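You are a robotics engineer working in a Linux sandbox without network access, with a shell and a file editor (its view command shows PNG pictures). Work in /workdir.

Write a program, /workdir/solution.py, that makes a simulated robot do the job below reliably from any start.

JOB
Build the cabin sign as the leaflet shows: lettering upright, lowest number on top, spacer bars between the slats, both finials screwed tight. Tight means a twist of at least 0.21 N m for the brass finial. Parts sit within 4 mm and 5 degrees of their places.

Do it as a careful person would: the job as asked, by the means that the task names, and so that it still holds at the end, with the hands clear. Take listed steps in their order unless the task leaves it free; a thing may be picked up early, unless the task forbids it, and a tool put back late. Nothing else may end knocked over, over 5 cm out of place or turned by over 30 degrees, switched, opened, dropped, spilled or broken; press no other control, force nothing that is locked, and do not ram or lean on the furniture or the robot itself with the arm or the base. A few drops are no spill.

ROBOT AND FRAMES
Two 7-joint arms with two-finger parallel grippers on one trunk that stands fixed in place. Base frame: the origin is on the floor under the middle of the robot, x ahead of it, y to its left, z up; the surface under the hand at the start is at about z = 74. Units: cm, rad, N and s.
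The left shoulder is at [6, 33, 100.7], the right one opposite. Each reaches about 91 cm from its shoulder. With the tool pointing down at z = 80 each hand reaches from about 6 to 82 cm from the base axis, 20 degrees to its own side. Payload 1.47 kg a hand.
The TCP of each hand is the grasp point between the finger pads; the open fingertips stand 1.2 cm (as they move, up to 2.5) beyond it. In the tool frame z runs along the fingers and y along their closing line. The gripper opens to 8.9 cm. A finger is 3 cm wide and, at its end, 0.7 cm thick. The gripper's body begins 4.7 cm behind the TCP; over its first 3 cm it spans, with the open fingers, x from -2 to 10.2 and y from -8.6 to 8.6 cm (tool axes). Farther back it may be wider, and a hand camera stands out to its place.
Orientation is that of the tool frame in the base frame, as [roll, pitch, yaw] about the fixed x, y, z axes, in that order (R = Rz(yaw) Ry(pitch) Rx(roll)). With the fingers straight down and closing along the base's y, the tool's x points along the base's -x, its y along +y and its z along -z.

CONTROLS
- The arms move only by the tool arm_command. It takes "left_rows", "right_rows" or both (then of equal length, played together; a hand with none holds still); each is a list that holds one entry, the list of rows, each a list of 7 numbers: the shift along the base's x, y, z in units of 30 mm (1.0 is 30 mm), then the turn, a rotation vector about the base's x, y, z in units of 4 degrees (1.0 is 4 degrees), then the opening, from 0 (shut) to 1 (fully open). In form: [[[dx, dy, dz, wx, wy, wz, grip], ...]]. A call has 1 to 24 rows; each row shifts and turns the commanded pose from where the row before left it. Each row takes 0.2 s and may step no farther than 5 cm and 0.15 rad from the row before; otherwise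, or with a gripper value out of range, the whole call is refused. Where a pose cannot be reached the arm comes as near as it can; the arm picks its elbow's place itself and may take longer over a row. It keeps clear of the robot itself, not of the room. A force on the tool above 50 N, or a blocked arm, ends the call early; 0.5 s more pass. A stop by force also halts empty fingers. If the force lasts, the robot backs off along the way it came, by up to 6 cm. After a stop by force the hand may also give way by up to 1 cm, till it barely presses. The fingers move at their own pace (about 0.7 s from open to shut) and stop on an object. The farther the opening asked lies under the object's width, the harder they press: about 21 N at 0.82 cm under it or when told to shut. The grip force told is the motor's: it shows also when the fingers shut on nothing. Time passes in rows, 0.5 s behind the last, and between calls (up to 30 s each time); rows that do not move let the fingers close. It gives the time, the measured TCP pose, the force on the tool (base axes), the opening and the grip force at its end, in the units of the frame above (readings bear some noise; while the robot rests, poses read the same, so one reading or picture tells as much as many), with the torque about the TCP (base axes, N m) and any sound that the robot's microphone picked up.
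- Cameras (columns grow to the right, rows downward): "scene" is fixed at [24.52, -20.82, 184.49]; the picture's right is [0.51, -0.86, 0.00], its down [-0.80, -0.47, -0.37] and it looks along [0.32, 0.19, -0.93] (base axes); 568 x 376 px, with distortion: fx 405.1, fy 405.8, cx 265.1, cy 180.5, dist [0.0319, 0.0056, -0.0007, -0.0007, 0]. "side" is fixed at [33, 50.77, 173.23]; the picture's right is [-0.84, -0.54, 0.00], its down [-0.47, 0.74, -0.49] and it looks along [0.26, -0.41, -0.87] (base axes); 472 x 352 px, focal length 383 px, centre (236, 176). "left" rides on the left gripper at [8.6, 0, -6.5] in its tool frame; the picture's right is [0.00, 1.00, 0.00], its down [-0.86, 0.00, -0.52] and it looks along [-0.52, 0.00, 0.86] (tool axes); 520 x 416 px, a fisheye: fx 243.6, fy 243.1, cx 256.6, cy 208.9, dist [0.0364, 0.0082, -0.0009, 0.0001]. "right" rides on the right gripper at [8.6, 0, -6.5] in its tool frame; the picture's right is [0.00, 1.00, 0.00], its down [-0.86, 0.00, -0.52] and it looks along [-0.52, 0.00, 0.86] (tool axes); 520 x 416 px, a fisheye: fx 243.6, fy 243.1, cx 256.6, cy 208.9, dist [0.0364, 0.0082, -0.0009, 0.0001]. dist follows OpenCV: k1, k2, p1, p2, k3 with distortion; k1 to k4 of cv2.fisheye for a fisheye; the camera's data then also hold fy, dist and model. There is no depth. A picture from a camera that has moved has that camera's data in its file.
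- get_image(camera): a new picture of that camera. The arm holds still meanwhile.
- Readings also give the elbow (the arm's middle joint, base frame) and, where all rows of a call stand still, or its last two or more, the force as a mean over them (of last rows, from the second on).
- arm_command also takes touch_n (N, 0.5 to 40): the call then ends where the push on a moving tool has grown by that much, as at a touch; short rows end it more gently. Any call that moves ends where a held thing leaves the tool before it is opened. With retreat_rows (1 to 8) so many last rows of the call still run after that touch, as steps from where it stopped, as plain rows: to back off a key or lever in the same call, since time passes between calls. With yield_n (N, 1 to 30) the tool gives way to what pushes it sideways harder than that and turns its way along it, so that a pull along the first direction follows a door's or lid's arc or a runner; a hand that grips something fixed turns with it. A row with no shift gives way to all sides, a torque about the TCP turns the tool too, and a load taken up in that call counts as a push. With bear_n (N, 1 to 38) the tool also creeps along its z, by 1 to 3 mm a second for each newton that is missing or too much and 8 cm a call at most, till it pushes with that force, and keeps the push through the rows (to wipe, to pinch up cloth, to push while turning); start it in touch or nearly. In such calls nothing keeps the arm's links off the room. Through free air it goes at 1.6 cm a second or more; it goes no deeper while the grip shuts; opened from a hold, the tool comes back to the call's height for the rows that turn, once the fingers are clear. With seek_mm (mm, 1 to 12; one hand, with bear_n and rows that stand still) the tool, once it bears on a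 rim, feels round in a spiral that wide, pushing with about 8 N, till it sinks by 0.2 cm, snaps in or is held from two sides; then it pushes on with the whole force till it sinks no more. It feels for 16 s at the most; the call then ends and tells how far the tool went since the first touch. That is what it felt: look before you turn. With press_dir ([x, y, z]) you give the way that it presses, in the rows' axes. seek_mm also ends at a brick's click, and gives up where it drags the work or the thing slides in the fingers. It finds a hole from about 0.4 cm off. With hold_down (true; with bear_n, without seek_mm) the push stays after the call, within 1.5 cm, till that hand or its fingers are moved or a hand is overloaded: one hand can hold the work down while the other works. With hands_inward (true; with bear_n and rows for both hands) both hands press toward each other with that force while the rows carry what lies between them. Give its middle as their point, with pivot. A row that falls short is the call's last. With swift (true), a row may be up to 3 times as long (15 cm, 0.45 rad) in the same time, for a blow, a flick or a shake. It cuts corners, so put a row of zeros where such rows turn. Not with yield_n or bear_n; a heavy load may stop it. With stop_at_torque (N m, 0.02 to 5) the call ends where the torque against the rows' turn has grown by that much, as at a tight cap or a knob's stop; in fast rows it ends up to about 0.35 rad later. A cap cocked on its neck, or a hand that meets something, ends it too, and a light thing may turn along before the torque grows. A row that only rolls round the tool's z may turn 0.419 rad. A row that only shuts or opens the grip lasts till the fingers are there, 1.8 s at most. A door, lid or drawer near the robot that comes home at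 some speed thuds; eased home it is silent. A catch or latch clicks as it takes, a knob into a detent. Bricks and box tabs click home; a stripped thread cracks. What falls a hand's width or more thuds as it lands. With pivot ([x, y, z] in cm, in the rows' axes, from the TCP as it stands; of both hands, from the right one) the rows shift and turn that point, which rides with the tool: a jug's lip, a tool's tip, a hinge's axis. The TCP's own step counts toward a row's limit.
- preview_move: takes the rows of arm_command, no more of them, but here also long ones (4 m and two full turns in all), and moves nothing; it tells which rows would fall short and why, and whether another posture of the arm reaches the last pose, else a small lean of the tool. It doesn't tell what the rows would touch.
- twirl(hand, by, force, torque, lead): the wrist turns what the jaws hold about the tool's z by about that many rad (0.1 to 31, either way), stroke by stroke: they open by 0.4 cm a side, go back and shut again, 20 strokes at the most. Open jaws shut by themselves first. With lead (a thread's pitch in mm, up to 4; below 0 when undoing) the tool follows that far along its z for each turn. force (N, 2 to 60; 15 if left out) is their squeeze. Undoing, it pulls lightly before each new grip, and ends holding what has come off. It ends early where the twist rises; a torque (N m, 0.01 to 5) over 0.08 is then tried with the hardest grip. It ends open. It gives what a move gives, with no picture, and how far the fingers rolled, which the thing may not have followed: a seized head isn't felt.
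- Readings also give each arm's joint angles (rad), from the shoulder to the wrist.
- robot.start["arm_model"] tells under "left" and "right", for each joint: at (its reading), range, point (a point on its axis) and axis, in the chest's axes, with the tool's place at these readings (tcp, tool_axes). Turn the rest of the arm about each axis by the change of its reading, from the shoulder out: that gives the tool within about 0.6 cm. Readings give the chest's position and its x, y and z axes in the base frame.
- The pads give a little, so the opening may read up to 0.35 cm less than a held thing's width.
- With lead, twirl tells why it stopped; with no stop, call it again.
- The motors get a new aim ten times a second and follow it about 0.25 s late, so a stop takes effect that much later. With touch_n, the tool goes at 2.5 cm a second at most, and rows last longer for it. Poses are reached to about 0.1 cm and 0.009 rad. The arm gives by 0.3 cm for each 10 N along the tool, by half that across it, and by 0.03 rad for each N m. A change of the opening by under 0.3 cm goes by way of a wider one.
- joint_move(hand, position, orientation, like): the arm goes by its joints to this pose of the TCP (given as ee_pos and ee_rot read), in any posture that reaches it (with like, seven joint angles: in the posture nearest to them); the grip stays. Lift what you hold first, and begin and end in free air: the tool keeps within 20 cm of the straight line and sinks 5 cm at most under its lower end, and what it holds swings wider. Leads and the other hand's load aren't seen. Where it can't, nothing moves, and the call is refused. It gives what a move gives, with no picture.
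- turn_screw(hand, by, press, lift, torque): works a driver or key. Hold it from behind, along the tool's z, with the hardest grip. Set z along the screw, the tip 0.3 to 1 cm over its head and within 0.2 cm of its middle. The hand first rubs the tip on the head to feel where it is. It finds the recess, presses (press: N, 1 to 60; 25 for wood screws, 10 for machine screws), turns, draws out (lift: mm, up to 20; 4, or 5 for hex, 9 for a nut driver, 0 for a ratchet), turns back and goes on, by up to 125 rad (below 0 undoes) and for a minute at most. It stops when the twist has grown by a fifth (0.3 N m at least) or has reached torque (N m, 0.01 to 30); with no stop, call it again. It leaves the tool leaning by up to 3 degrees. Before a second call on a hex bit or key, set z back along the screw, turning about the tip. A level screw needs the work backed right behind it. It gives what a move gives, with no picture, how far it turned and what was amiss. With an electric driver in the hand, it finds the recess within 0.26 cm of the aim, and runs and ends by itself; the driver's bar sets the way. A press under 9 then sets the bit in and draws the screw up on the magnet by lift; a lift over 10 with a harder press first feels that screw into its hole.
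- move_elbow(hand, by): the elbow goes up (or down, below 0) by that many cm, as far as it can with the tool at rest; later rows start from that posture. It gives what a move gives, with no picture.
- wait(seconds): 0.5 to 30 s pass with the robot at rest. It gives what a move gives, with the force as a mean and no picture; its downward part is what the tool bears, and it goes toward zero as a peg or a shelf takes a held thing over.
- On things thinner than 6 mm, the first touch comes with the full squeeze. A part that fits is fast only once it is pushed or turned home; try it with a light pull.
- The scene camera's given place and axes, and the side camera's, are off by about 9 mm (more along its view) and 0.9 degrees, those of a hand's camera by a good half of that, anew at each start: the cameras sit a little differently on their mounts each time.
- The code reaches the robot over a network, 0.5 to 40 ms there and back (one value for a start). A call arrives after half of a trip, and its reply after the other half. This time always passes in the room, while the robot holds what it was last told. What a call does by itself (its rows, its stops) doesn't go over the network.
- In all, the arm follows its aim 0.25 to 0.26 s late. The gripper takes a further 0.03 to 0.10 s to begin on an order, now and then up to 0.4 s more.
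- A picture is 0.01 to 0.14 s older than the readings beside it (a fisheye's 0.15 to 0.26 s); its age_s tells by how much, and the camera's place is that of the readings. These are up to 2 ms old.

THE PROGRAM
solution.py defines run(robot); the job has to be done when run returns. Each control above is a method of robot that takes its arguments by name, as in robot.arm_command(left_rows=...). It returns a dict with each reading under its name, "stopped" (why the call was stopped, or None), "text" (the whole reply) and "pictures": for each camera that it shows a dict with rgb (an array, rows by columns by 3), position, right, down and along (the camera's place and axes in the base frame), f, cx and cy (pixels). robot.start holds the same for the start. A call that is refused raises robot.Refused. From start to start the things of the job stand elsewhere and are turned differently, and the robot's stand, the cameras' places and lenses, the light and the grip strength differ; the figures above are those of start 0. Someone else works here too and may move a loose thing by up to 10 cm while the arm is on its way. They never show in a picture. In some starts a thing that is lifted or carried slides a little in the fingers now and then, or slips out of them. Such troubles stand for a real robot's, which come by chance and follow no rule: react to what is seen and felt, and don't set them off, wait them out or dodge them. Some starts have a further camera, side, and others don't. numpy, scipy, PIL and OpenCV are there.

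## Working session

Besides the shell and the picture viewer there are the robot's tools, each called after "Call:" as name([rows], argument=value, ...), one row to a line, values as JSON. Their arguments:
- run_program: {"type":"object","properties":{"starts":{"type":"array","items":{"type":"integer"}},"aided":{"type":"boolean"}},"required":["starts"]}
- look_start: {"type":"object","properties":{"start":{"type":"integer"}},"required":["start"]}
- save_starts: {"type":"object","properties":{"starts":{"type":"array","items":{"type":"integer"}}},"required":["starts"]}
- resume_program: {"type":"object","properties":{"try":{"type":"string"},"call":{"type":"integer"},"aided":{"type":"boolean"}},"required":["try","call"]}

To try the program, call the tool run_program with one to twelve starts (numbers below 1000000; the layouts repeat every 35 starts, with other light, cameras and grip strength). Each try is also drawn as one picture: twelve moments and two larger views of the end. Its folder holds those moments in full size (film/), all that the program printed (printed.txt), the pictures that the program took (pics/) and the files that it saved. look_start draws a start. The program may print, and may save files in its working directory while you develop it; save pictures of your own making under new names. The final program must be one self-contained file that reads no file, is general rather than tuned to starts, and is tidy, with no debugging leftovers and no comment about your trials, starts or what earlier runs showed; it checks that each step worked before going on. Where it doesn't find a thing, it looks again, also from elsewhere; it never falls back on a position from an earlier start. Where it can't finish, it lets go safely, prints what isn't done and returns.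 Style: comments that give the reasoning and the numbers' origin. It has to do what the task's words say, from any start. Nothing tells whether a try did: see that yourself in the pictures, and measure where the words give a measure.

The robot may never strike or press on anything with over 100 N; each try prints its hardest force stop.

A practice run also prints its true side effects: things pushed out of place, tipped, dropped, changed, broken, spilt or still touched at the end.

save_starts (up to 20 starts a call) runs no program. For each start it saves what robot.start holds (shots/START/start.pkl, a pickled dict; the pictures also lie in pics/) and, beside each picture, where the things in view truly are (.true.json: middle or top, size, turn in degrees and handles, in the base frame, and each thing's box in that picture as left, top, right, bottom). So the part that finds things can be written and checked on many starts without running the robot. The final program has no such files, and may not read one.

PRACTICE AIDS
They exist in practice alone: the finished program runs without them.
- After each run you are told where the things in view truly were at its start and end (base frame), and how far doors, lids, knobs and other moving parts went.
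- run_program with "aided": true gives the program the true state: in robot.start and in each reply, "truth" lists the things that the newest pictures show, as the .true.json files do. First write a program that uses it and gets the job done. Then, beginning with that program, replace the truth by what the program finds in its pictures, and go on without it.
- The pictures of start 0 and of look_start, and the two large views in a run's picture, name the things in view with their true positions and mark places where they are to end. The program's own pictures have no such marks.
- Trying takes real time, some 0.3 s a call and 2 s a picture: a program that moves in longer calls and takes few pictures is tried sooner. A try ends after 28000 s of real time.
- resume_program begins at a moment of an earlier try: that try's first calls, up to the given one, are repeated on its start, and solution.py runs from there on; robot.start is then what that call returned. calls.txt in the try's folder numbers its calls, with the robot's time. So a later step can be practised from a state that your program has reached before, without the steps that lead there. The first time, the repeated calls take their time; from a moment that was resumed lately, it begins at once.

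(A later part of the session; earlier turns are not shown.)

View /workdir/tmp/a.png

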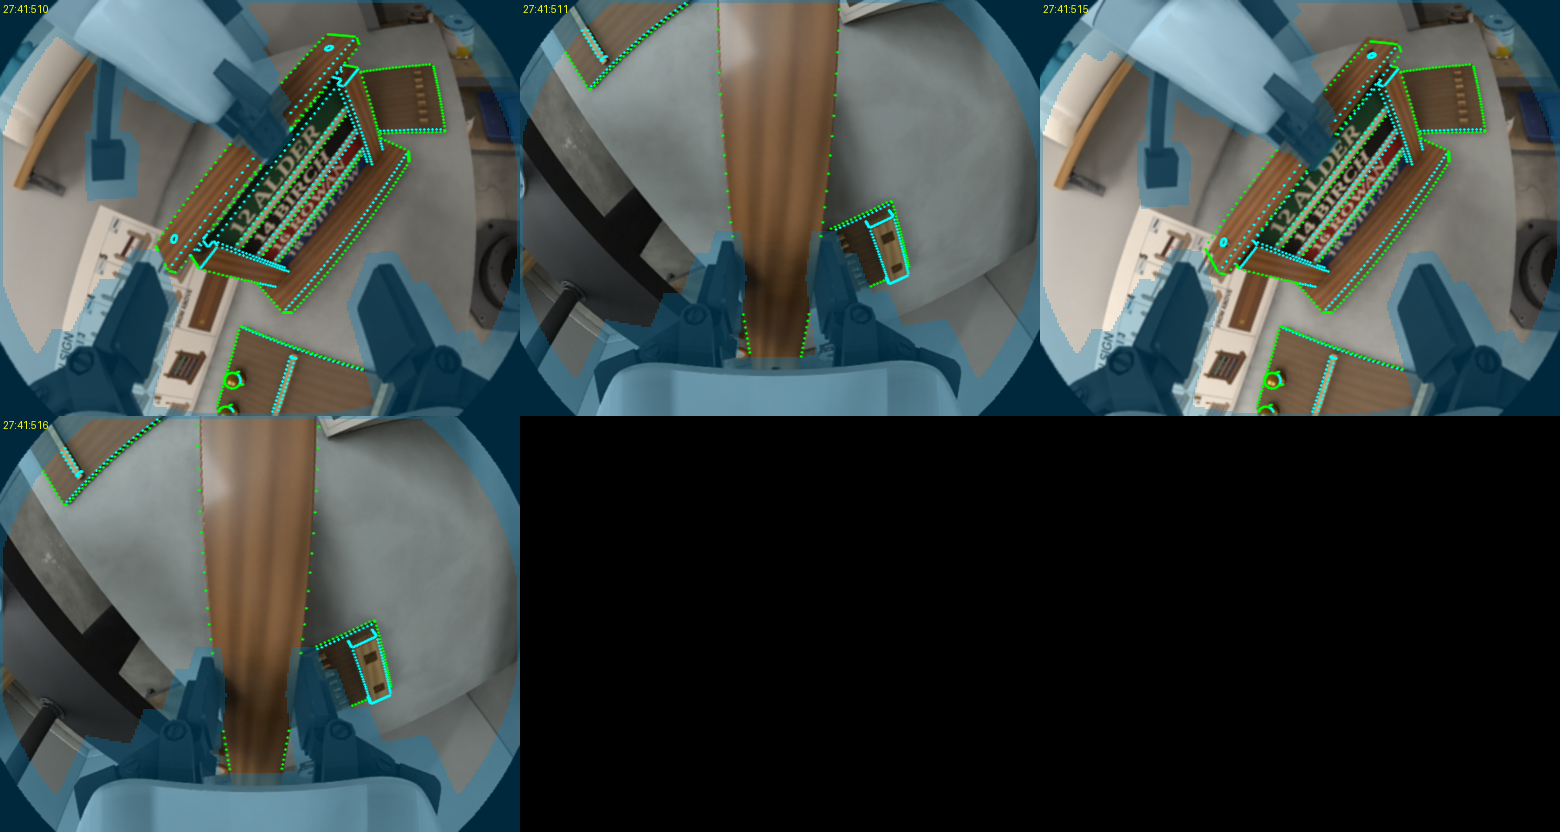

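```bash
cd /workdir && cat src/c_shapes.py src/j_grasp.py
```

```text
# --------------------------------------------------------------------------------------
# The kit. Outer sizes are the kit's; joints and fittings were measured in close pictures.
# --------------------------------------------------------------------------------------
TABLE_Z = 74.0
PLINTH = np.array([34.0, 11.0, 3.6])
SPAN = 13.0  # from the plinth's middle to each mortise, and so to each of the rail's holes
MORTISE = 2.3
POST_WIDTH, POST_HEIGHT = 3.4, 18.2
TENON_WIDTH, TENON_LENGTH = 2.0, 2.2
STUD_RADIUS, STUD_LENGTH = 0.3, 2.2
GROOVE_WIDTH, GROOVE_DEPTH = 1.4, 1.0
SLAT = np.array([24.3, 1.2, 3.6])
SPACER = np.array([24.3, 1.2, 1.2])
RAIL = np.array([31.0, 4.2, 1.2])
RAIL_HOLE_RADIUS = 0.4
BALL_RADIUS, BALL_HEIGHT, FOOT_RADIUS = 1.45, 2.75, 1.27  # of the finial
FINIAL_MIDDLE = (BALL_RADIUS - BALL_HEIGHT) / 2 * Z  # from the middle of its ball
BOARD = np.array([33.0, 19.0, 0.8])
# Each slat's number and name, and where the name ends. Read from the slat's middle, the number
# runs from -9.3 to -6.25 cm on all of them, and the name begins at -5.4 cm.
SLATS = {"blue": ("18", "WILLOW", 9.1), "red": ("16", "ROWAN", 6.9),
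         "black": ("14", "BIRCH", 5.1), "green": ("12", "ALDER", 5.9)}
NUMBER_FROM, NUMBER_TO, NAME_FROM = -9.3, -6.25, -5.4
CORNERS = np.array(list(itertools.product((-1, 1), repeat=3)), float)


class Shape:
    """Boxes (for hiding and colliding) and edges (for fitting to pictures) of one thing."""

    def __init__(self, colour):
        self.colour = colour
        self.boxes, self.samples, self.rods, self.balls = [], [], [], []

    @property
    def half(self):
        return self.boxes[0][1]

    @property
    def long_axis(self):
        return X if self.half[0] > self.half[2] else Z

    def edge(self, a, b, one, other):
        """A straight edge between the faces with these two outward normals."""
        a, b = np.array(a, float), np.array(b, float)
        count = max(3, int(norm(b - a) / (0.8 if norm(b - a) > 6 else 0.25)))
        for share in np.linspace(0, 1, count + 2)[1:-1]:
            self.samples.append((a + share * (b - a), unit(b - a), one, other))

    def prism(self, outline, bottom, top):
        """The edges of a prism along z. Its outline runs anticlockwise, a hole's clockwise."""
        points = np.array([[x, y, 0.0] for x, y in outline])
        sides = unit(np.cross(np.roll(points, -1, 0) - points, Z))
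        for k, (a, b) in enumerate(zip(points, np.roll(points, -1, 0))):
            self.edge(a + top * Z, b + top * Z, sides[k], Z)
            self.edge(a + bottom * Z, b + bottom * Z, sides[k], -Z)
            if np.cross(sides[k - 1], sides[k])[2] > 0.5:
                self.edge(a + bottom * Z, a + top * Z, sides[k - 1], sides[k])

    def block(self, middle, size, colour=None, edges=True):
        middle, half = np.array(middle, float), np.array(size, float) / 2
        self.boxes.append((middle, half, colour or self.colour))
        if edges:
            self.prism(rectangle(middle, half), middle[2] - half[2], middle[2] + half[2])
        return self

    def ring(self, middle, radius, face, hole):
        for angle in np.arange(16) * np.pi / 8:
            out = heading(angle)
            self.samples.append((middle + radius * out, np.cross(Z, out), face,
                                 -out if hole else out))

    def outline(self, eye):
        """The edge points that face an eye at this place in the shape's frame: their
        places, their edges' directions, and the ways out of the solid."""
        self.samples = np.reshape(self.samples, (-1, 4, 3))
        point, along, one, other = self.samples.transpose(1, 0, 2)
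        sight = unit(eye - point)
        a, b = (one * sight).sum(1), (other * sight).sum(1)
        keep = np.maximum(a, b) > 0.02
        groups = [(point[keep], along[keep], unit(one + other)[keep])]
        for middle, radius in self.rods:
            out = unit(np.cross(Z, eye - middle)) * [[1], [-1]]
            groups.append((middle + radius * out, np.array([Z, Z]), out))
        for middle, radius in self.balls:
            frame = axes(eye - middle, np.array([0.3, 0.5, 0.1]))
            out = np.array([heading(a) for a in np.arange(32) * np.pi / 16]) @ frame.T
            sine = min(radius / norm(eye - middle), 0.9)
            rim = middle + radius * (np.sqrt(1 - sine ** 2) * out + sine * frame[:, 2])
            groups.append((rim, np.cross(frame[:, 2], out), out))
        return [np.concatenate(column) for column in zip(*groups)]


def rectangle(middle, half):
    return [(middle[0] + i * half[0], middle[1] + j * half[1])
            for i, j in ((1, 1), (-1, 1), (-1, -1), (1, -1))]


def plinth_shape():
    shape = Shape("wood").block((0, 0, 0), PLINTH)
    for end in (-SPAN, SPAN):
        hole = rectangle((end, 0), (MORTISE / 2, MORTISE / 2))
        shape.prism(hole[::-1], -PLINTH[2] / 2, PLINTH[2] / 2)
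    return shape


def post_shape():
    """Origin in the middle of the body, z towards the stud, x out of the groove."""
    w, h, g = POST_WIDTH / 2, POST_HEIGHT / 2, GROOVE_WIDTH / 2
    shape = Shape("wood").block((0, 0, 0), (2 * w, 2 * w, 2 * h), edges=False)
    floor = w - GROOVE_DEPTH
    shape.prism(rectangle((0, 0), (w, w)) + [(w, -g), (floor, -g), (floor, g), (w, g)], -h, h)
    shape.block((0, 0, -h - TENON_LENGTH / 2), (TENON_WIDTH, TENON_WIDTH, TENON_LENGTH))
    shape.block((0, 0, h + STUD_LENGTH / 2), (0.42, 0.42, STUD_LENGTH), "steel", edges=False)
    shape.rods = [((h + z) * Z, STUD_RADIUS) for z in np.linspace(0.3, STUD_LENGTH - 0.3, 6)]
    return shape


def rail_shape():
    shape = Shape("wood").block((0, 0, 0), RAIL)
    for end, side in itertools.product((-SPAN, SPAN), (-1, 1)):
        shape.ring(end * X + side * RAIL[2] / 2 * Z, RAIL_HOLE_RADIUS, side * Z, hole=True)
    return shape


def finial_shape():
    """Origin in the middle of the ball, the threaded foot, 1 cm high, towards -z."""
    shape = Shape("brass").block((0, 0, 0), (1.65, 1.65, 1.65), edges=False)
    shape.block((0, 0, 0.5 - BALL_HEIGHT), (1.7, 1.7, 1.0), edges=False)
    shape.balls = [(np.zeros(3), BALL_RADIUS)]
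    shape.rods = [((z - BALL_HEIGHT) * Z, FOOT_RADIUS) for z in (0.2, 0.5, 0.8)]
    shape.ring(-BALL_HEIGHT * Z, FOOT_RADIUS, -Z, hole=False)
    return shape


def stud_shape():
    """The end of a post's stud that stands out of the rail, origin at its tip."""
    shape = Shape("steel").block((0, 0, -0.5), (0.4, 0.4, 0.9), edges=False)
    shape.rods = [(-z * Z, STUD_RADIUS) for z in np.linspace(0.1, 0.65, 8)]
    return shape


def slat_board_shape():
    """x towards the block with the two sockets, which is the end far from the robot."""
    shape = Shape("board").block((0, 0, 0), BOARD)
    shape.block((13.2, 0, 1.5), (4.6, 17.0, 2.2), "pine")
    return shape


def spacer_board_shape():
    shape = Shape("board").block((0, 0, 0), BOARD)
    for x in (-11.0, 4.2):
        shape.block((x, 0.5, 0.8), (0.9, 17.0, 0.8), "pine")
    return shape


SHAPES = {"plinth": plinth_shape(), "post": post_shape(), "rail": rail_shape(),
          "finial": finial_shape(), "stud": stud_shape(),
          "spacer": Shape("cream").block((0, 0, 0), SPACER),
          "slat board": slat_board_shape(), "spacer board": spacer_board_shape(),
          **{colour: Shape(colour).block((0, 0, 0), SLAT)
             for colour in SLATS}}


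class Boxes:
    """Boxes in the base frame, each a pose and its half sizes."""

    def __init__(self, boxes):
        poses = np.reshape([T for T, _ in boxes], (-1, 4, 4))
        self.half = np.reshape([half for _, half in boxes], (-1, 1, 3))
        self.turn = poses[:, :3, :3]
        self.middle = poses[:, None, :3, 3]

    def distance(self, points):
        """Signed distance from each point to the nearest box."""
        beyond = np.abs((points - self.middle) @ self.turn) - self.half
        outside = np.maximum(beyond, 0)
        distance = np.sqrt(np.einsum("bpk,bpk->bp", outside, outside))
        inside = np.maximum(np.maximum(beyond[..., 0], beyond[..., 1]), beyond[..., 2])
        return (distance + np.minimum(inside, 0)).min(0, initial=99.0)

    def meet(self, eye, ways):
        """How many times its way each ray from the eye goes before it meets a box (slab test)."""
        nearest = np.full(len(ways), 1e3)
        for turn, middle, half in zip(self.turn, self.middle, self.half):
            slowness = 1 / (turn.T @ ways.T + 1e-12)
            mid, spread = ((middle - eye) @ turn).T * slowness, half.T * np.abs(slowness)
            enter, leave = (mid - spread).max(0), (mid + spread).min(0)
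            np.minimum(nearest, enter, out=nearest, where=(enter < leave) & (leave > 0))
        return nearest


def box_between(low, high):
    low, high = np.array(low, float), np.array(high, float)
    return pose((low + high) / 2), np.abs(high - low) / 2


def skin(box, step):
    """Points all over a box's surface, at most this far apart."""
    T, half = box
    ticks = [np.linspace(-1, 1, int(np.ceil(2 * h / step)) + 1) for h in half]
    grid = np.array(list(itertools.product(*ticks)))
    return carry(T, grid[np.abs(grid).max(1) == 1] * half)


@functools.lru_cache(None)
def skin_of(kind, step):
    shape, sphere = SHAPES[kind], unit(skin((np.eye(4), np.ones(3)), 1.0))
    return np.vstack([skin((pose(middle), half), step) for middle, half, _ in shape.boxes]
                     + [middle + radius * sphere for middle, radius in shape.balls])


class Thing:
    """A part or a board, and where it is believed to be: in the base frame, or in the tool
    frame of the arm that holds it."""

    def __init__(self, kind, T, level=False):
        self.kind, self.shape = kind, SHAPES[kind]
        self.local, self.holder = T, None
        self.level = level  # it rests level on the table or on another level thing
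        self.sure = False  # it has been seen well enough to plan a hold on it
        self.built = False  # it sits in its place in the sign
        self.missed = 0  # how often a hand has failed to get hold of it
        self.laid_at = []  # where it has been set down on the table
        self.watched_from = []  # the directions from which it was seen on its way into a joint
        self.grooves = np.zeros(4)  # what earlier pictures said for each face of a post

    def __str__(self):
        return f"slat {SLATS[self.kind][0]}" if self.kind in SLATS else self.kind

    @property
    def T(self):
        return self.holder.tool @ self.local if self.holder else self.local

    def move(self, step):
        self.local = self.local @ small_move(step)

    def pass_to(self, holder):
        self.local = inv(holder.tool) @ self.T if holder else self.T
        if self.holder:
            self.holder.held = None
        if holder:
            holder.held = self
        self.holder, self.level = holder, False

    def boxes(self, T=None):
        T = self.T if T is None else T
        return [(T @ pose(middle), half) for middle, half, _ in self.shape.boxes]

    def skin(self, T=None, step=1.3):
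        return carry(self.T if T is None else T, skin_of(self.kind, step))


# --------------------------------------------------------------------------------------
# Ways to hold each part.
# --------------------------------------------------------------------------------------
TIP_ROOM = 0.25  # the fingertips stop this short of what a part lies on
# The hand as balls (middle, radius), to tell quickly which two holds go together.
HAND_BALLS = np.array([(0, 0, 0.8, 2.1), (0, 0, -2, 2.5), (0, 3, -6.5, 3.3), (0, -3, -6.5, 3.3),
                       (0, 2, -11, 4.6), (0, -2, -11, 4.6), (0, 0, -17, 7), (0, 0, -25, 12),
                       (9.4, 0, -7.9, 3.0)])


def bar_holds(kind):
    """Holds across a bar, leaning along it: TCP, approach, closing line, width, how far the
    fingers reach past the bar's near face (the bite), and cost."""
    shape = SHAPES[kind]
    long, post = shape.long_axis, kind == "post"
    for face in (side * axis for axis in (X, Y, Z) if axis @ long == 0 for side in (1, -1)):
        closing = np.cross(face, long)
        width, height = 2 * shape.half @ np.abs(closing), shape.half @ np.abs(face)
        for lean, along in itertools.product(np.arange(-60, 61, 15) * DEG,
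                                             (-4, -1, 2, 5) if post else (-10.7, -8, -3, 0, 3, 8, 10.7)):
            approach = -np.cos(lean) * face - np.sin(lean) * long
            # The fingers' lowest corner covers both sides of a post's groove, and stays
            # above the clips that the slats stand in.
            corner = max(TIP_ROOM - height, height - (3.0 if post else 2.1))
            back = (corner + TIP * np.cos(lean) + FINGER_HALF_WIDTH * abs(np.sin(lean)))
            middle = (corner + height) / 2
            point = along * long + middle * face - approach * (back - middle) / np.cos(lean)
            if post or abs(lean) < 0.8:
                cost = lean ** 2 * (0.7 if post else 3) + (along / 8) ** 2
                yield point, approach, closing, width, height - corner, cost
        for lean in np.arange(-30, 31, 15)[:5 * post] * DEG:
            approach = -np.cos(lean) * long - np.sin(lean) * face
            yield (POST_HEIGHT / 2 - 0.5) * long + approach * -0.5, approach, closing, width, 2, 2 * lean ** 2


def finial_holds():
    """By the ball: along the axis, as the thread needs it, or aslant, to fetch it from far
    out or to stand it up. Aslant, the ball is near the fingers' corner, which spares the table.
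    One that has rolled against something may only be taken by its two ends."""
    for bearing in np.arange(0, 360, 15) * DEG:
        out, closing = heading(bearing), heading(bearing + np.pi / 2)
        for lean in np.arange(0, 121, 15) * DEG:
            approach = -np.cos(lean) * Z - np.sin(lean) * out
            for deep, aside in ((1.5, 0.6), (1.5, -0.6)) if lean > 0.6 else ((1.1, 0),):
                point = aside * np.cross(closing, approach) - deep * approach
                yield point, approach, closing, 2 * BALL_RADIUS, 1, lean ** 2
        for aside in (0.6, -0.6):
            yield FINIAL_MIDDLE + aside * closing + 1.5 * out, -out, Z, BALL_HEIGHT + BALL_RADIUS, 1, 4


class Holds:
    """All holds of a kind of part, as tool poses in the part's frame."""

    def __init__(self, kind):
        holds, points = [], skin_of(kind, 1.3)
        for point, approach, closing, width, *rest in finial_holds() if kind == "finial" else bar_holds(kind):
            for side in (1, -1):
                T = pose(point, axes(approach, side * np.cross(closing, approach)))
                if Boxes(hand_boxes(tenth(width))[8:]).distance(carry(inv(T), points)).min() > 0.6:
                    holds.append((T, width, *rest))
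        self.T, self.width, self.bite, self.cost = map(np.array, zip(*holds))

    def beside(self, tool):
        """Which holds leave room for another hand with this pose in the part's frame."""
        middles, radii = HAND_BALLS[:, :3], HAND_BALLS[:, 3]
        own = middles @ self.T[:, :3, :3].transpose(0, 2, 1) + self.T[:, None, :3, 3]
        gaps = norm(own[:, :, None] - carry(tool, middles)) - radii[:, None] - radii
        return gaps.min((1, 2)) > 0.3


holds_of = functools.lru_cache(None)(Holds)


def square_up(thing):
    """Closing pads centre a part and turn two of its faces flat against them."""
    T, middle = thing.local, np.zeros(3)
    if thing.kind != "finial" or abs(T[1, 2]) > 0.7:
        pinched = max((side * axis for axis in T[:3, :3].T for side in (1, -1)), key=Y.dot)
        turn = np.cross(pinched, Y)
        T = pose(1.2 * Z, rot(unit(turn) * np.arcsin(norm(turn)))) @ pose(-1.2 * Z) @ T
        middle = FINIAL_MIDDLE * (thing.kind == "finial")
    thing.local = shifted(T, -carry(T, middle)[1] * Y)


def straighten(finial, depth):
    """The camera beside the fingers sees well in which direction a finial's foot is, but its
    distance only to 0.4 cm and its lean to 3 degrees. Unless the pictures plainly say otherwise,
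    the finial is taken to be straight, with its foot at this depth along the tool's z."""
    T, eye = finial.local, MOUNT[:3, 3]
    foot = carry(T, -BALL_HEIGHT * Z)
    if T[2, 2] < -np.cos(6 * DEG):
        if abs(foot[2] - depth) < 0.35:
            foot = eye + (foot - eye) * (depth - eye[2]) / (foot[2] - eye[2])
        finial.local = pose(foot - BALL_HEIGHT * Z, axes(-Z, T[:3, 0]))


def foot_depth(finial):
    return carry(finial.local, -BALL_HEIGHT * Z)[2]


class Place:
    """Where a part is to go: its pose, and from how high it comes straight down."""
    hover, screwed = 6.0, False

    def __init__(self, local, cost=0.0):
        self.local, self.cost = local, cost

    @property
    def T(self):
        return self.local

    def tool(self, part, height):
        """The tool's pose that puts the part in its fingers so high above the place."""
        return shifted(self.T @ inv(part.local), height * Z)


class Joint(Place):
    """A place in the sign. It goes with the parts that are there already (mates): each offers
    a mortise, groove or stud at the point mouth of its own frame. The seat's pose is local,
    counted from midway between the mouths, and the part enters them from entry cm above it."""

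    def __init__(self, mates, mouth, local, entry, screwed=False):
        super().__init__(local)
        self.mates, self.mouth, self.entry, self.screwed = mates, mouth, entry, screwed
        # What goes into the grooves has to pass the studs beside them first.
        self.hover = entry + (STUD_LENGTH if entry > STUD_LENGTH else 0) + 2.2

    @property
    def mouths(self):
        return np.array([carry(mate.T, self.mouth) for mate in self.mates])

    @property
    def T(self):
        mouths = self.mouths
        along = mouths[1] - mouths[0] if len(mouths) > 1 else self.mates[0].T[:3, 0]
        return pose(mouths.mean(0), axes(Z, along)) @ self.local

    def misses(self, part):
        """How far from each mouth the spot of a part is that has to enter it."""
        return carry(part.T @ inv(shifted(self.T, self.entry * Z)), self.mouths) - self.mouths

    def seats(self, part):
        """Whether a part sits here within the job's 4 mm and 5 degrees."""
        shift, turn = apart(part.T, self.T)
        return shift < 0.4 and (turn < 5 * DEG or self.screwed)
```

```bash
cd /workdir && cat src/k_hands.py
```

```text
# --------------------------------------------------------------------------------------
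# Picking up, handing over and setting down.
# --------------------------------------------------------------------------------------
STAND_OFF = 7.0  # a hand comes straight in from this far, and has its last look from there
HANDOVER_COST = 2.5  # as against the costs of holds, which stay under 2 while they are sound


def strayed(planned, wanted):
    """Whether a pose is too far from the one that was checked for room to go there unchecked."""
    shift, turn = apart(planned, wanted)
    return shift > 1.5 or turn > 0.1


def on_table(thing, T):
    """The pose T, lowered until the thing rests on the table."""
    return shifted(T, (TABLE_Z - thing.skin(T)[:, 2].min()) * Z)


class Hands(Lookout):
    handled = None  # the thing that was last reached for

    @staticmethod
    def strokes(arm, near, far):
        """Postures at both ends of straight moves, and which moves the arm can make at ease."""
        good = near[:, 2, 2] < 0.5
        q = np.zeros((2, len(near), 7))
        if good.any():
            q[0, good], first = arm.chain.solve(near[good])
            q[1, good], second = arm.chain.solve(far[good], q[0, good])
            good[good] = first & second
        # A large change in a joint means that the stroke passes close by a singular posture.
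        good &= (arm.chain.room(q).min(0) > 0.1) & (np.abs(q[0] - q[1]).max(1) < 1.1)
        return q.transpose(1, 0, 2), good & (q[:, :, 3].min(0) > 0.62)

    def endings(self, arm, thing, tools, widths, places):
        """The ways to set a thing down with these holds: (cost, hold's index, place, postures)."""
        obstacles, found = self.obstacles([thing]), {}
        for place in places:
            near = place.T @ tools
            keep = np.flatnonzero(near[:, 2, 2] < (-0.999 if place.screwed else -0.3))
            postures, good = self.strokes(arm, near[keep], pose(place.hover * Z) @ near[keep])
            if place.screwed:  # upright, and with nearly a whole turn of the wrist ahead
                good &= arm.chain.turn_ahead(postures[:, 0]) > 5.35
            for k, q in zip(keep[good], postures[good]):
                cost = place.cost + 0.15 / arm.chain.room(q).min() + 0.5 * (1 + near[k, 2, 2])
                if cost < found.get(k, [np.inf])[0] - 0.02:
                    if arm.clearance(np.linspace(*q, 4), obstacles, widths[k] + 1.2).min() > 0.1:
                        found[k] = cost, k, place, q
        return list(found.values())

    def ending(self, thing, places):
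        """How the hand that holds a thing can set it down as it is: (place, postures), or None."""
        ways = self.endings(thing.holder, thing, inv(thing.local)[None], [thing.holder.gap], places)
        return ways[0][2:] if ways else None

    def prospects(self, thing, places):
        """For each arm and hold, the cost of getting the thing to one of the places from there,
        with up to two handovers."""
        holds = holds_of(thing.kind)
        costs = {arm: np.full(len(holds.T), np.inf) for arm in self.arms}
        for arm in self.arms:
            for cost, k, _, _ in self.endings(arm, thing, holds.T, holds.width, places):
                costs[arm][k] = cost + holds.cost[k]
        if thing.kind != "finial":
            together = np.array([holds.beside(T) for T in holds.T])
            for arm in self.arms * 2:
                onward = np.where(together, costs[arm.other], np.inf).min(1)
                costs[arm] = np.minimum(costs[arm], onward + holds.cost + HANDOVER_COST)
        return costs

    def reaches(self, thing, costs):
        """The holds of a thing that the arms reach, the cheapest first: (cost, arm, hold's index,
        tool pose, slant, postures). A bar that lies too far out to be gripped squarely is gripped
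        at a slant, askew or tipped about its length; the closing fingers turn it to them."""
        holds, found, slants = holds_of(thing.kind), [], [0 * Z]
        along = thing.T[:3, :3] @ thing.shape.long_axis
        if abs(along[2]) < 0.3 and thing.kind != "finial":
            slants += [side * DEG * slant for side in (1, -1)
                       for slant in (12 * Z, 25 * Z, 38 * Z, 7 * along, 13 * along, 19 * along)]
        for arm, slant in itertools.product(self.arms, slants):
            near = thing.T @ holds.T
            pads = near[:, :3, 3] + 1.2 * near[:, :3, 2]
            near[:, :3, :3] = rot(slant) @ near[:, :3, :3]
            near[:, :3, 3] = pads - 1.2 * near[:, :3, 2]
            # A tipped hand has to stay higher for its lower finger, at the cost of the other's bite.
            higher = (holds.width / 2 + 1.5) * abs(slant @ along)
            near[:, 2, 3] += higher
            keep = np.flatnonzero(np.isfinite(costs[arm]) & (near[:, 2, 2] < -0.4) & (higher < 0.4 * holds.bite))
            postures, good = self.strokes(arm, near[keep], pose(STAND_OFF * Z) @ near[keep])
            for k, q in zip(keep[good], postures[good]):
                cost = costs[arm][k] + 14 * norm(slant) + higher[k] + 0.15 / arm.chain.room(q).min()
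                cost += 2 * thing.missed * RANDOM.random()  # so that a bad hold is not tried for ever
                found.append((cost + 0.5 * near[k, 2, 2], arm, k, near[k], norm(slant), q))
        return sorted(found, key=operator.itemgetter(0))

    def beginning(self, thing, costs):
        """The cheapest way to take hold of a thing: arm, tool pose in the thing's frame, width,
        opening and postures. Where room is short, the fingers open less or stay higher."""
        holds, obstacles, best = holds_of(thing.kind), self.obstacles([thing]), (np.inf,)
        for cost, arm, k, tool, slant, (low, high) in self.reaches(thing, costs):
            turned = thing.skin(tool @ inv(holds.T[k])) + 0.5 * Z
            if cost > best[0] or (slant and obstacles.distance(turned).min() < 0):
                continue
            across = (holds.width[k] + 2 * FINGER_HALF_WIDTH * np.sin(slant)) / np.cos(slant)
            rises = np.r_[holds.bite[k] * np.array([0, 0.18, 0.36]), STAND_OFF / 2, STAND_OFF]
            postures = low + rises[:, None] / STAND_OFF * (high - low)
            for play, narrow in ((1.8, 0), (1.2, 0.4), (0.7, 1.5)):
                gap = min(across + play, FULL_GAP)
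                room = arm.clearance(postures, obstacles, gap)
                for n, shallow in enumerate((0, 0.8, 2.5 + 20 * slant)):
                    if cost + narrow + shallow < best[0] and room[n:].min() > 0.12:
                        hold = inv(thing.T) @ shifted(tool, rises[n] * Z)
                        best = cost + narrow + shallow, arm, hold, holds.width[k], gap, postures[[n, -1]]
        return best[1:]

    def grip(self, arm, thing, hold, width):
        """Feels its way onto a thing, shuts the fingers and checks what is between them."""
        goal, start = thing.T @ hold, arm.aim
        arm.line(goal, pace=0.5, touch_n=TOUCH)
        if apart(arm.tool, goal)[0] < 0.4:
            gap = arm.gap
            arm.fingers(0)
            if -0.5 < arm.gap - width < 0.25:  # the pads give by up to 0.35 cm
                return
            arm.fingers(gap)
        arm.line(start)
        thing.missed += 1
        raise Trouble(f"the {arm.side} hand did not get hold of the {thing}")

    def pick(self, thing, arm, hold, width, gap, postures):
        before = thing.T
        self.travel(arm, shifted(before @ hold, STAND_OFF * Z), postures[1], postures)
        if arm.clearance(arm.q, self.obstacles(), FULL_GAP)[0] > 0.5:
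            arm.fingers(FULL_GAP)
        # Someone may have moved it while the arm was on its way.
        there = track(thing, [self.look(arm)], self.things)
        shift, turn = apart(thing.T, before)
        if not there or shift > 1 or (turn > 0.15 and thing.kind != "finial"):
            raise Trouble(f"the {thing} is not where it was")
        arm.fingers(gap)
        arm.correct(shifted(thing.T @ hold, STAND_OFF * Z))
        self.grip(arm, thing, hold, width)
        thing.pass_to(arm)
        square_up(thing)
        self.lift(arm, STAND_OFF)

    def lift(self, arm, rise):
        """Takes a load straight up, and all the way out if it is within the sign."""
        points, (T, half) = arm.held.skin(), self.sign_box(POST_WIDTH / 2)
        if Boxes([(T, half)]).distance(points).min() < 0:
            top = T[2, 3] + (-1 if arm.held.kind == "post" else 1) * half[2]
            rise = max(rise, top + 2 - points[:, 2].min())
        if arm.line(shifted(arm.aim, rise * Z), pace=0.8, touch_n=SNAG):
            raise Trouble(f"the {arm.held} is caught on something")
        arm.feel_hold()

    def meeting(self, thing, costs):
        """Where two hands can both hold a thing: the taker's hold, the thing's pose, and the
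        postures of giver and taker."""
        giver, holds = thing.holder, holds_of(thing.kind)
        taker, given, obstacles = giver.other, inv(thing.local), self.obstacles()
        poses = np.tile(np.eye(4), (1500, 1, 1))
        poses[:, :3, :3] = Rotation.random(len(poses), random_state=0).as_matrix()
        # Well over the table, low, and away from the sign, in case the thing slips.
        poses[:, :3, 3] = RANDOM.uniform((self.front + 12, -18, TABLE_Z + 14),
                                         (68, 18, TABLE_Z + 38), (len(poses), 3))
        crowding = np.maximum(18 - Boxes([self.sign_box(POST_WIDTH / 2)]).distance(poses[:, :3, 3]), 0)
        fitting = np.flatnonzero(holds.beside(given) & np.isfinite(costs[taker]))
        for k in sorted(fitting, key=costs[taker].item)[:12]:
            (giving, one), (taking, other) = (self.strokes(arm, poses @ T, poses @ T @ pose(-STAND_OFF * Z))
                                              for arm, T in ((giver, given), (taker, holds.T[k])))
            ease = np.minimum(giver.chain.room(giving), taker.chain.room(taking)).min(1)
            # Arms whose wrists have changed sides can hardly get past each other afterwards.
            spread = poses[:, 1, :3] @ (carry(given, -25 * Z) - carry(holds.T[k], -25 * Z))
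            crossing = np.maximum(22 - spread * np.sign(giver.chain.shoulder[1]), 0)
            cost = (0.5 / np.maximum(ease, 0.01) + 0.1 * (poses[:, 2, 3] + crowding + crossing)
                    + 0.2 * norm(giving[:, 0] - giver.q)
                    + 2 * (Chain.cramped(giving) | Chain.cramped(taking)).any(1))
            for n in sorted(np.flatnonzero(one & other), key=cost.item)[:80]:
                if (giver.clearance(giving[n, 0], obstacles, FULL_GAP, giver.load())[0] > 2.5
                        and giver.clearance(giving[n, 1], obstacles, FULL_GAP)[0] > 2
                        and taker.clearance(taking[n], obstacles, FULL_GAP).min() > 2
                        and taker.clearance(taking[n], Boxes(giver.boxes(giving[n, 0], giver.gap + 1.8)),
                                            holds.width[k] + 1.8).min() > 0.5):
                    return k, poses[n], giving[n], taking[n]
        raise NoWay(f"the hands cannot pass the {thing} to each other")

    def hand_over(self, thing, costs):
        giver, holds = thing.holder, holds_of(thing.kind)
        taker = giver.other
        k, T, giving, taking = self.meeting(thing, costs)
        self.travel(giver, T @ inv(thing.local), giving[0], giving)
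        self.travel(taker, T @ holds.T[k] @ pose(-STAND_OFF * Z), taking[1])
        taker.fingers(FULL_GAP)
        before = thing.local
        self.check_hold(thing, [self.look(giver), self.look(taker)])
        shift, turn = apart(before, thing.local)
        if shift > 1 or turn > 0.15:
            return  # it is held differently than was thought, so another meeting is needed
        taker.fingers(holds.width[k] + 1.8)
        taker.correct(thing.T @ holds.T[k] @ pose(-STAND_OFF * Z))
        self.grip(taker, thing, holds.T[k], holds.width[k])
        thing.pass_to(taker)
        square_up(thing)
        giver.fingers(giver.gap + 1.8)
        giver.glide(giver.aim @ pose(-STAND_OFF * Z), pace=1.5)

    def check_hold(self, thing, views):
        """Measures how a thing sits in the fingers. It may have swung round between the pads."""
        thing.holder.feel_hold()
        square_up(thing)
        before = thing.local
        for swung in np.array([0, 12, -12, 25, -25, 40, -40, 55, -55, 70, -70]) * DEG:
            thing.local = pose(1.2 * Z, rot(swung * Y)) @ pose(-1.2 * Z) @ before
            if track(thing, views, self.things):
                return orient(thing, views, self.things)
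        thing.local = before
        raise Trouble(f"the {thing} is not in the hand as it was")

    def let_go(self, thing, rise):
        arm = thing.holder
        thing.pass_to(None)
        arm.fingers(arm.gap + 1.2)
        self.draw_off(arm, rise)

    def draw_off(self, arm, rise):
        """Takes an empty hand upward, backward, or as much of both as leaves the most room."""
        back = -STAND_OFF * arm.aim[:3, 2]
        goals = [shifted(arm.aim, way) for way in (rise * Z, back, back + 3 * Z, back / 2 + rise * Z)]
        postures, good = arm.chain.solve(goals, arm.q)
        room = np.array([arm.clearance(np.linspace(arm.q, q, 7)[1:], self.obstacles(), arm.gap)
                         for q in postures])
        merit = np.minimum(room[:, -1], 2) + 10 * np.minimum(room, 0.2).sum(1) + 100 * good
        arm.glide(goals[merit.argmax()], pace=1.5)

    def set_down(self, thing, place, postures):
        """Lowers a thing until the table bears it."""
        arm = thing.holder
        self.travel(arm, place.tool(thing, place.hover), postures[1], postures)
        with contextlib.suppress(Trouble):  # what cannot be seen is set down by feel alone
            self.check_hold(thing, [self.look(arm)])
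        if strayed(arm.tool, place.tool(thing, place.hover)):
            return
        arm.correct(place.tool(thing, place.hover))
        if not arm.line(place.tool(thing, 0.5), pace=0.5, touch_n=TOUCH):
            arm.line(place.tool(thing, -0.4), pace=0.1, touch_n=TOUCH)
        arm.feel_hold()
        self.let_go(thing, place.hover)
        thing.local, thing.level = place.T, True
        thing.laid_at.append(place.T[:3, 3])
        if not track(thing, [self.look(arm)], self.things):
            self.seek(thing)

    def free_spots(self, thing, keep_off=()):
        """Spots on the bare table with room for a thing and the fingers, those near the thing
        and the robot first: their cost, and a pose with x along the room."""
        width, length = np.sort(thing.shape.half)[1:]
        # The table's front left corner is rounded off, and the rack stands to its right.
        low, high = self.middle + (TABLE_FRONT + 4, -54, 0), self.middle + (TABLE_BACK, 42, 0)
        spots = RANDOM.uniform(low, high, (8000, 3)) + (TABLE_Z + 0.4) * Z
        ways = unit(RANDOM.normal(size=spots.shape) * [1, 1, 0])
        lines = spots[:, None] + np.linspace(-length, length, 9)[:, None] * ways[:, None]
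        boxes = [box for other in self.besides(thing) for box in other.boxes()]
        room = Boxes([*boxes, self.room[-1], *keep_off]).distance(lines.reshape(-1, 3))
        room = room.reshape(-1, 9).min(1) - width
        reach = np.array([norm((spots - arm.chain.shoulder)[:, :2]) for arm in self.arms])
        good = ((lines > low) & (lines < high))[..., :2].all((1, 2)) & (room > 2) & (reach.min(0) < 76)
        cost = (norm(spots - thing.T[:3, 3]) / 40 + np.maximum(reach - 60, 0).sum(0) / 8
                + 6 / np.clip(room, 1, 12) + np.maximum(self.front + 12 - spots[:, 0], 0) / 8)
        for earlier in thing.laid_at:  # if it has to be moved again, that spot was no good
            cost += 2 * (norm(spots - earlier) < 6)
        while good.any():
            k = np.where(good, cost, np.inf).argmin()
            good &= (norm(spots - spots[k]) > 5) | ((np.abs(ways @ ways[k]) < 0.85) & (length > 5))
            yield cost[k], pose(spots[k], axes(Z, ways[k]))

    def free_places(self, thing, keep_off=()):
        """All the ways in which a thing can rest on the eight best free spots."""
        rolls = [rot(k * 90 * DEG * X) for k in range(4)]
        stances = {"post": [roll @ rot(90 * DEG * Y) for roll in rolls], "rail": rolls[::2],
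                   "finial": [np.eye(3), rot(-86 * DEG * Y)]}.get(thing.kind, rolls)
        places = []
        for cost, spot in itertools.islice(self.free_spots(thing, keep_off), 8):
            for yaw, stance in itertools.product((0, np.pi), stances):
                T = on_table(thing, spot @ pose(turn=rot(yaw * Z) @ stance))
                # A finial that cannot be stood up at once is laid with its ball towards the robot.
                lying = (thing.kind == "finial") * (5 * (1 - T[2, 2]) + T[0, 2])
                places.append(Place(T, cost + lying))
        return places

    def relay_places(self, finial, joints):
        """A finial is too small to go from hand to hand, so it is stood where the hand that
        reaches its stud can take it."""
        costs, places = self.prospects(finial, joints), []
        for cost, spot in self.free_spots(finial):
            if len(places) < 12 and self.beginning(Thing("finial", on_table(finial, spot)), costs):
                places.append(Place(on_table(finial, spot), cost - 5))
        return places

    def put_aside(self, thing, keep_off=(), bound_for=()):
        relays = self.relay_places(thing, bound_for) if bound_for and thing.kind == "finial" else []
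        self.bring(thing, relays + self.free_places(thing, keep_off), self.set_down)
        print(f"the {thing} has been moved to a free spot")

    def drag(self, thing):
        """Draws a level bar away from what it lies against, with the shut fingertips on its top."""
        points, obstacles = thing.skin(), self.obstacles([thing])
        walls = Boxes([(T, half) for other in self.besides(thing) for T, half in other.boxes()
                       if T[2, 3] + np.abs(T[2, :3]) @ half > points[:, 2].min() + 0.3] + self.room[-1:])
        across = unit(np.cross(Z, thing.T[:3, :3] @ thing.shape.long_axis))
        pull = max((length * across for length in (1, -1, 1.7, -1.7, 2.5, -2.5)),
                   key=lambda pull: walls.distance(points + pull).min())
        if (not thing.level or thing.T[0, 3] + pull[0] < self.front + 3
                or walls.distance(points + pull).min() < walls.distance(points).min() + 0.3):
            raise NoWay(f"there is no room to draw the {thing} out")
        # The fingers' edge stays 0.4 cm inside the bar's.
        way, width = unit(pull), np.ptp(points @ across)
        spot = np.r_[thing.T[:2, 3], points[:, 2].max() + TIP]
        spot += max(FINGER_HALF_WIDTH + 0.4 - width / 2, 0) * way
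        for arm, side in itertools.product(self.arms, (1, -1)):
            near = np.array([pose(spot + move, axes(-Z, side * way)) for move in (0, pull)])
            postures, good = self.strokes(arm, near, pose(STAND_OFF * Z) @ near)
            if good.all() and arm.clearance(postures.reshape(-1, 7), obstacles, 0).min() > 0.1:
                self.handled = thing
                arm.fingers(0)
                self.travel(arm, shifted(near[0], STAND_OFF * Z), postures[0, 1], postures[:, 0])
                arm.line(shifted(near[0], -0.3 * Z), pace=0.3, touch_n=TOUCH)
                if apart(arm.tool, near[0])[0] < 0.4:
                    arm.line(arm.aim, rest=3, bear_n=5)
                    arm.line(shifted(arm.aim, pull), pace=0.25, bear_n=5)
                print("   dragged", arm.tool[:3, 3] - near[1, :3, 3], arm.force)
                arm.correct(shifted(arm.tool, STAND_OFF * Z))
                thing.local, thing.sure = shifted(thing.T, pull), False
                return print(f"the {thing} has been drawn out")
        raise NoWay(f"no hand can draw the {thing} out")

    def bring(self, thing, places, finish):
        """Gets a thing into a hand that can take it to one of the places, and calls finish."""
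        self.handled = thing
        for _ in range(8):
            way = thing.holder and self.ending(thing, places)
            if way:
                finish(thing, *way)
                if not thing.holder:
                    return
                continue
            if not thing.holder and not thing.sure:
                self.study(thing)
            costs = self.prospects(thing, places)
            if thing.holder:
                self.hand_over(thing, costs)
                continue
            plan = self.beginning(thing, costs)
            if not plan:
                raise NoWay(f"no hand can take the {thing} to its place")
            self.pick(thing, *plan)
        raise NoWay(f"the {thing} does not come into a hand the right way")
```

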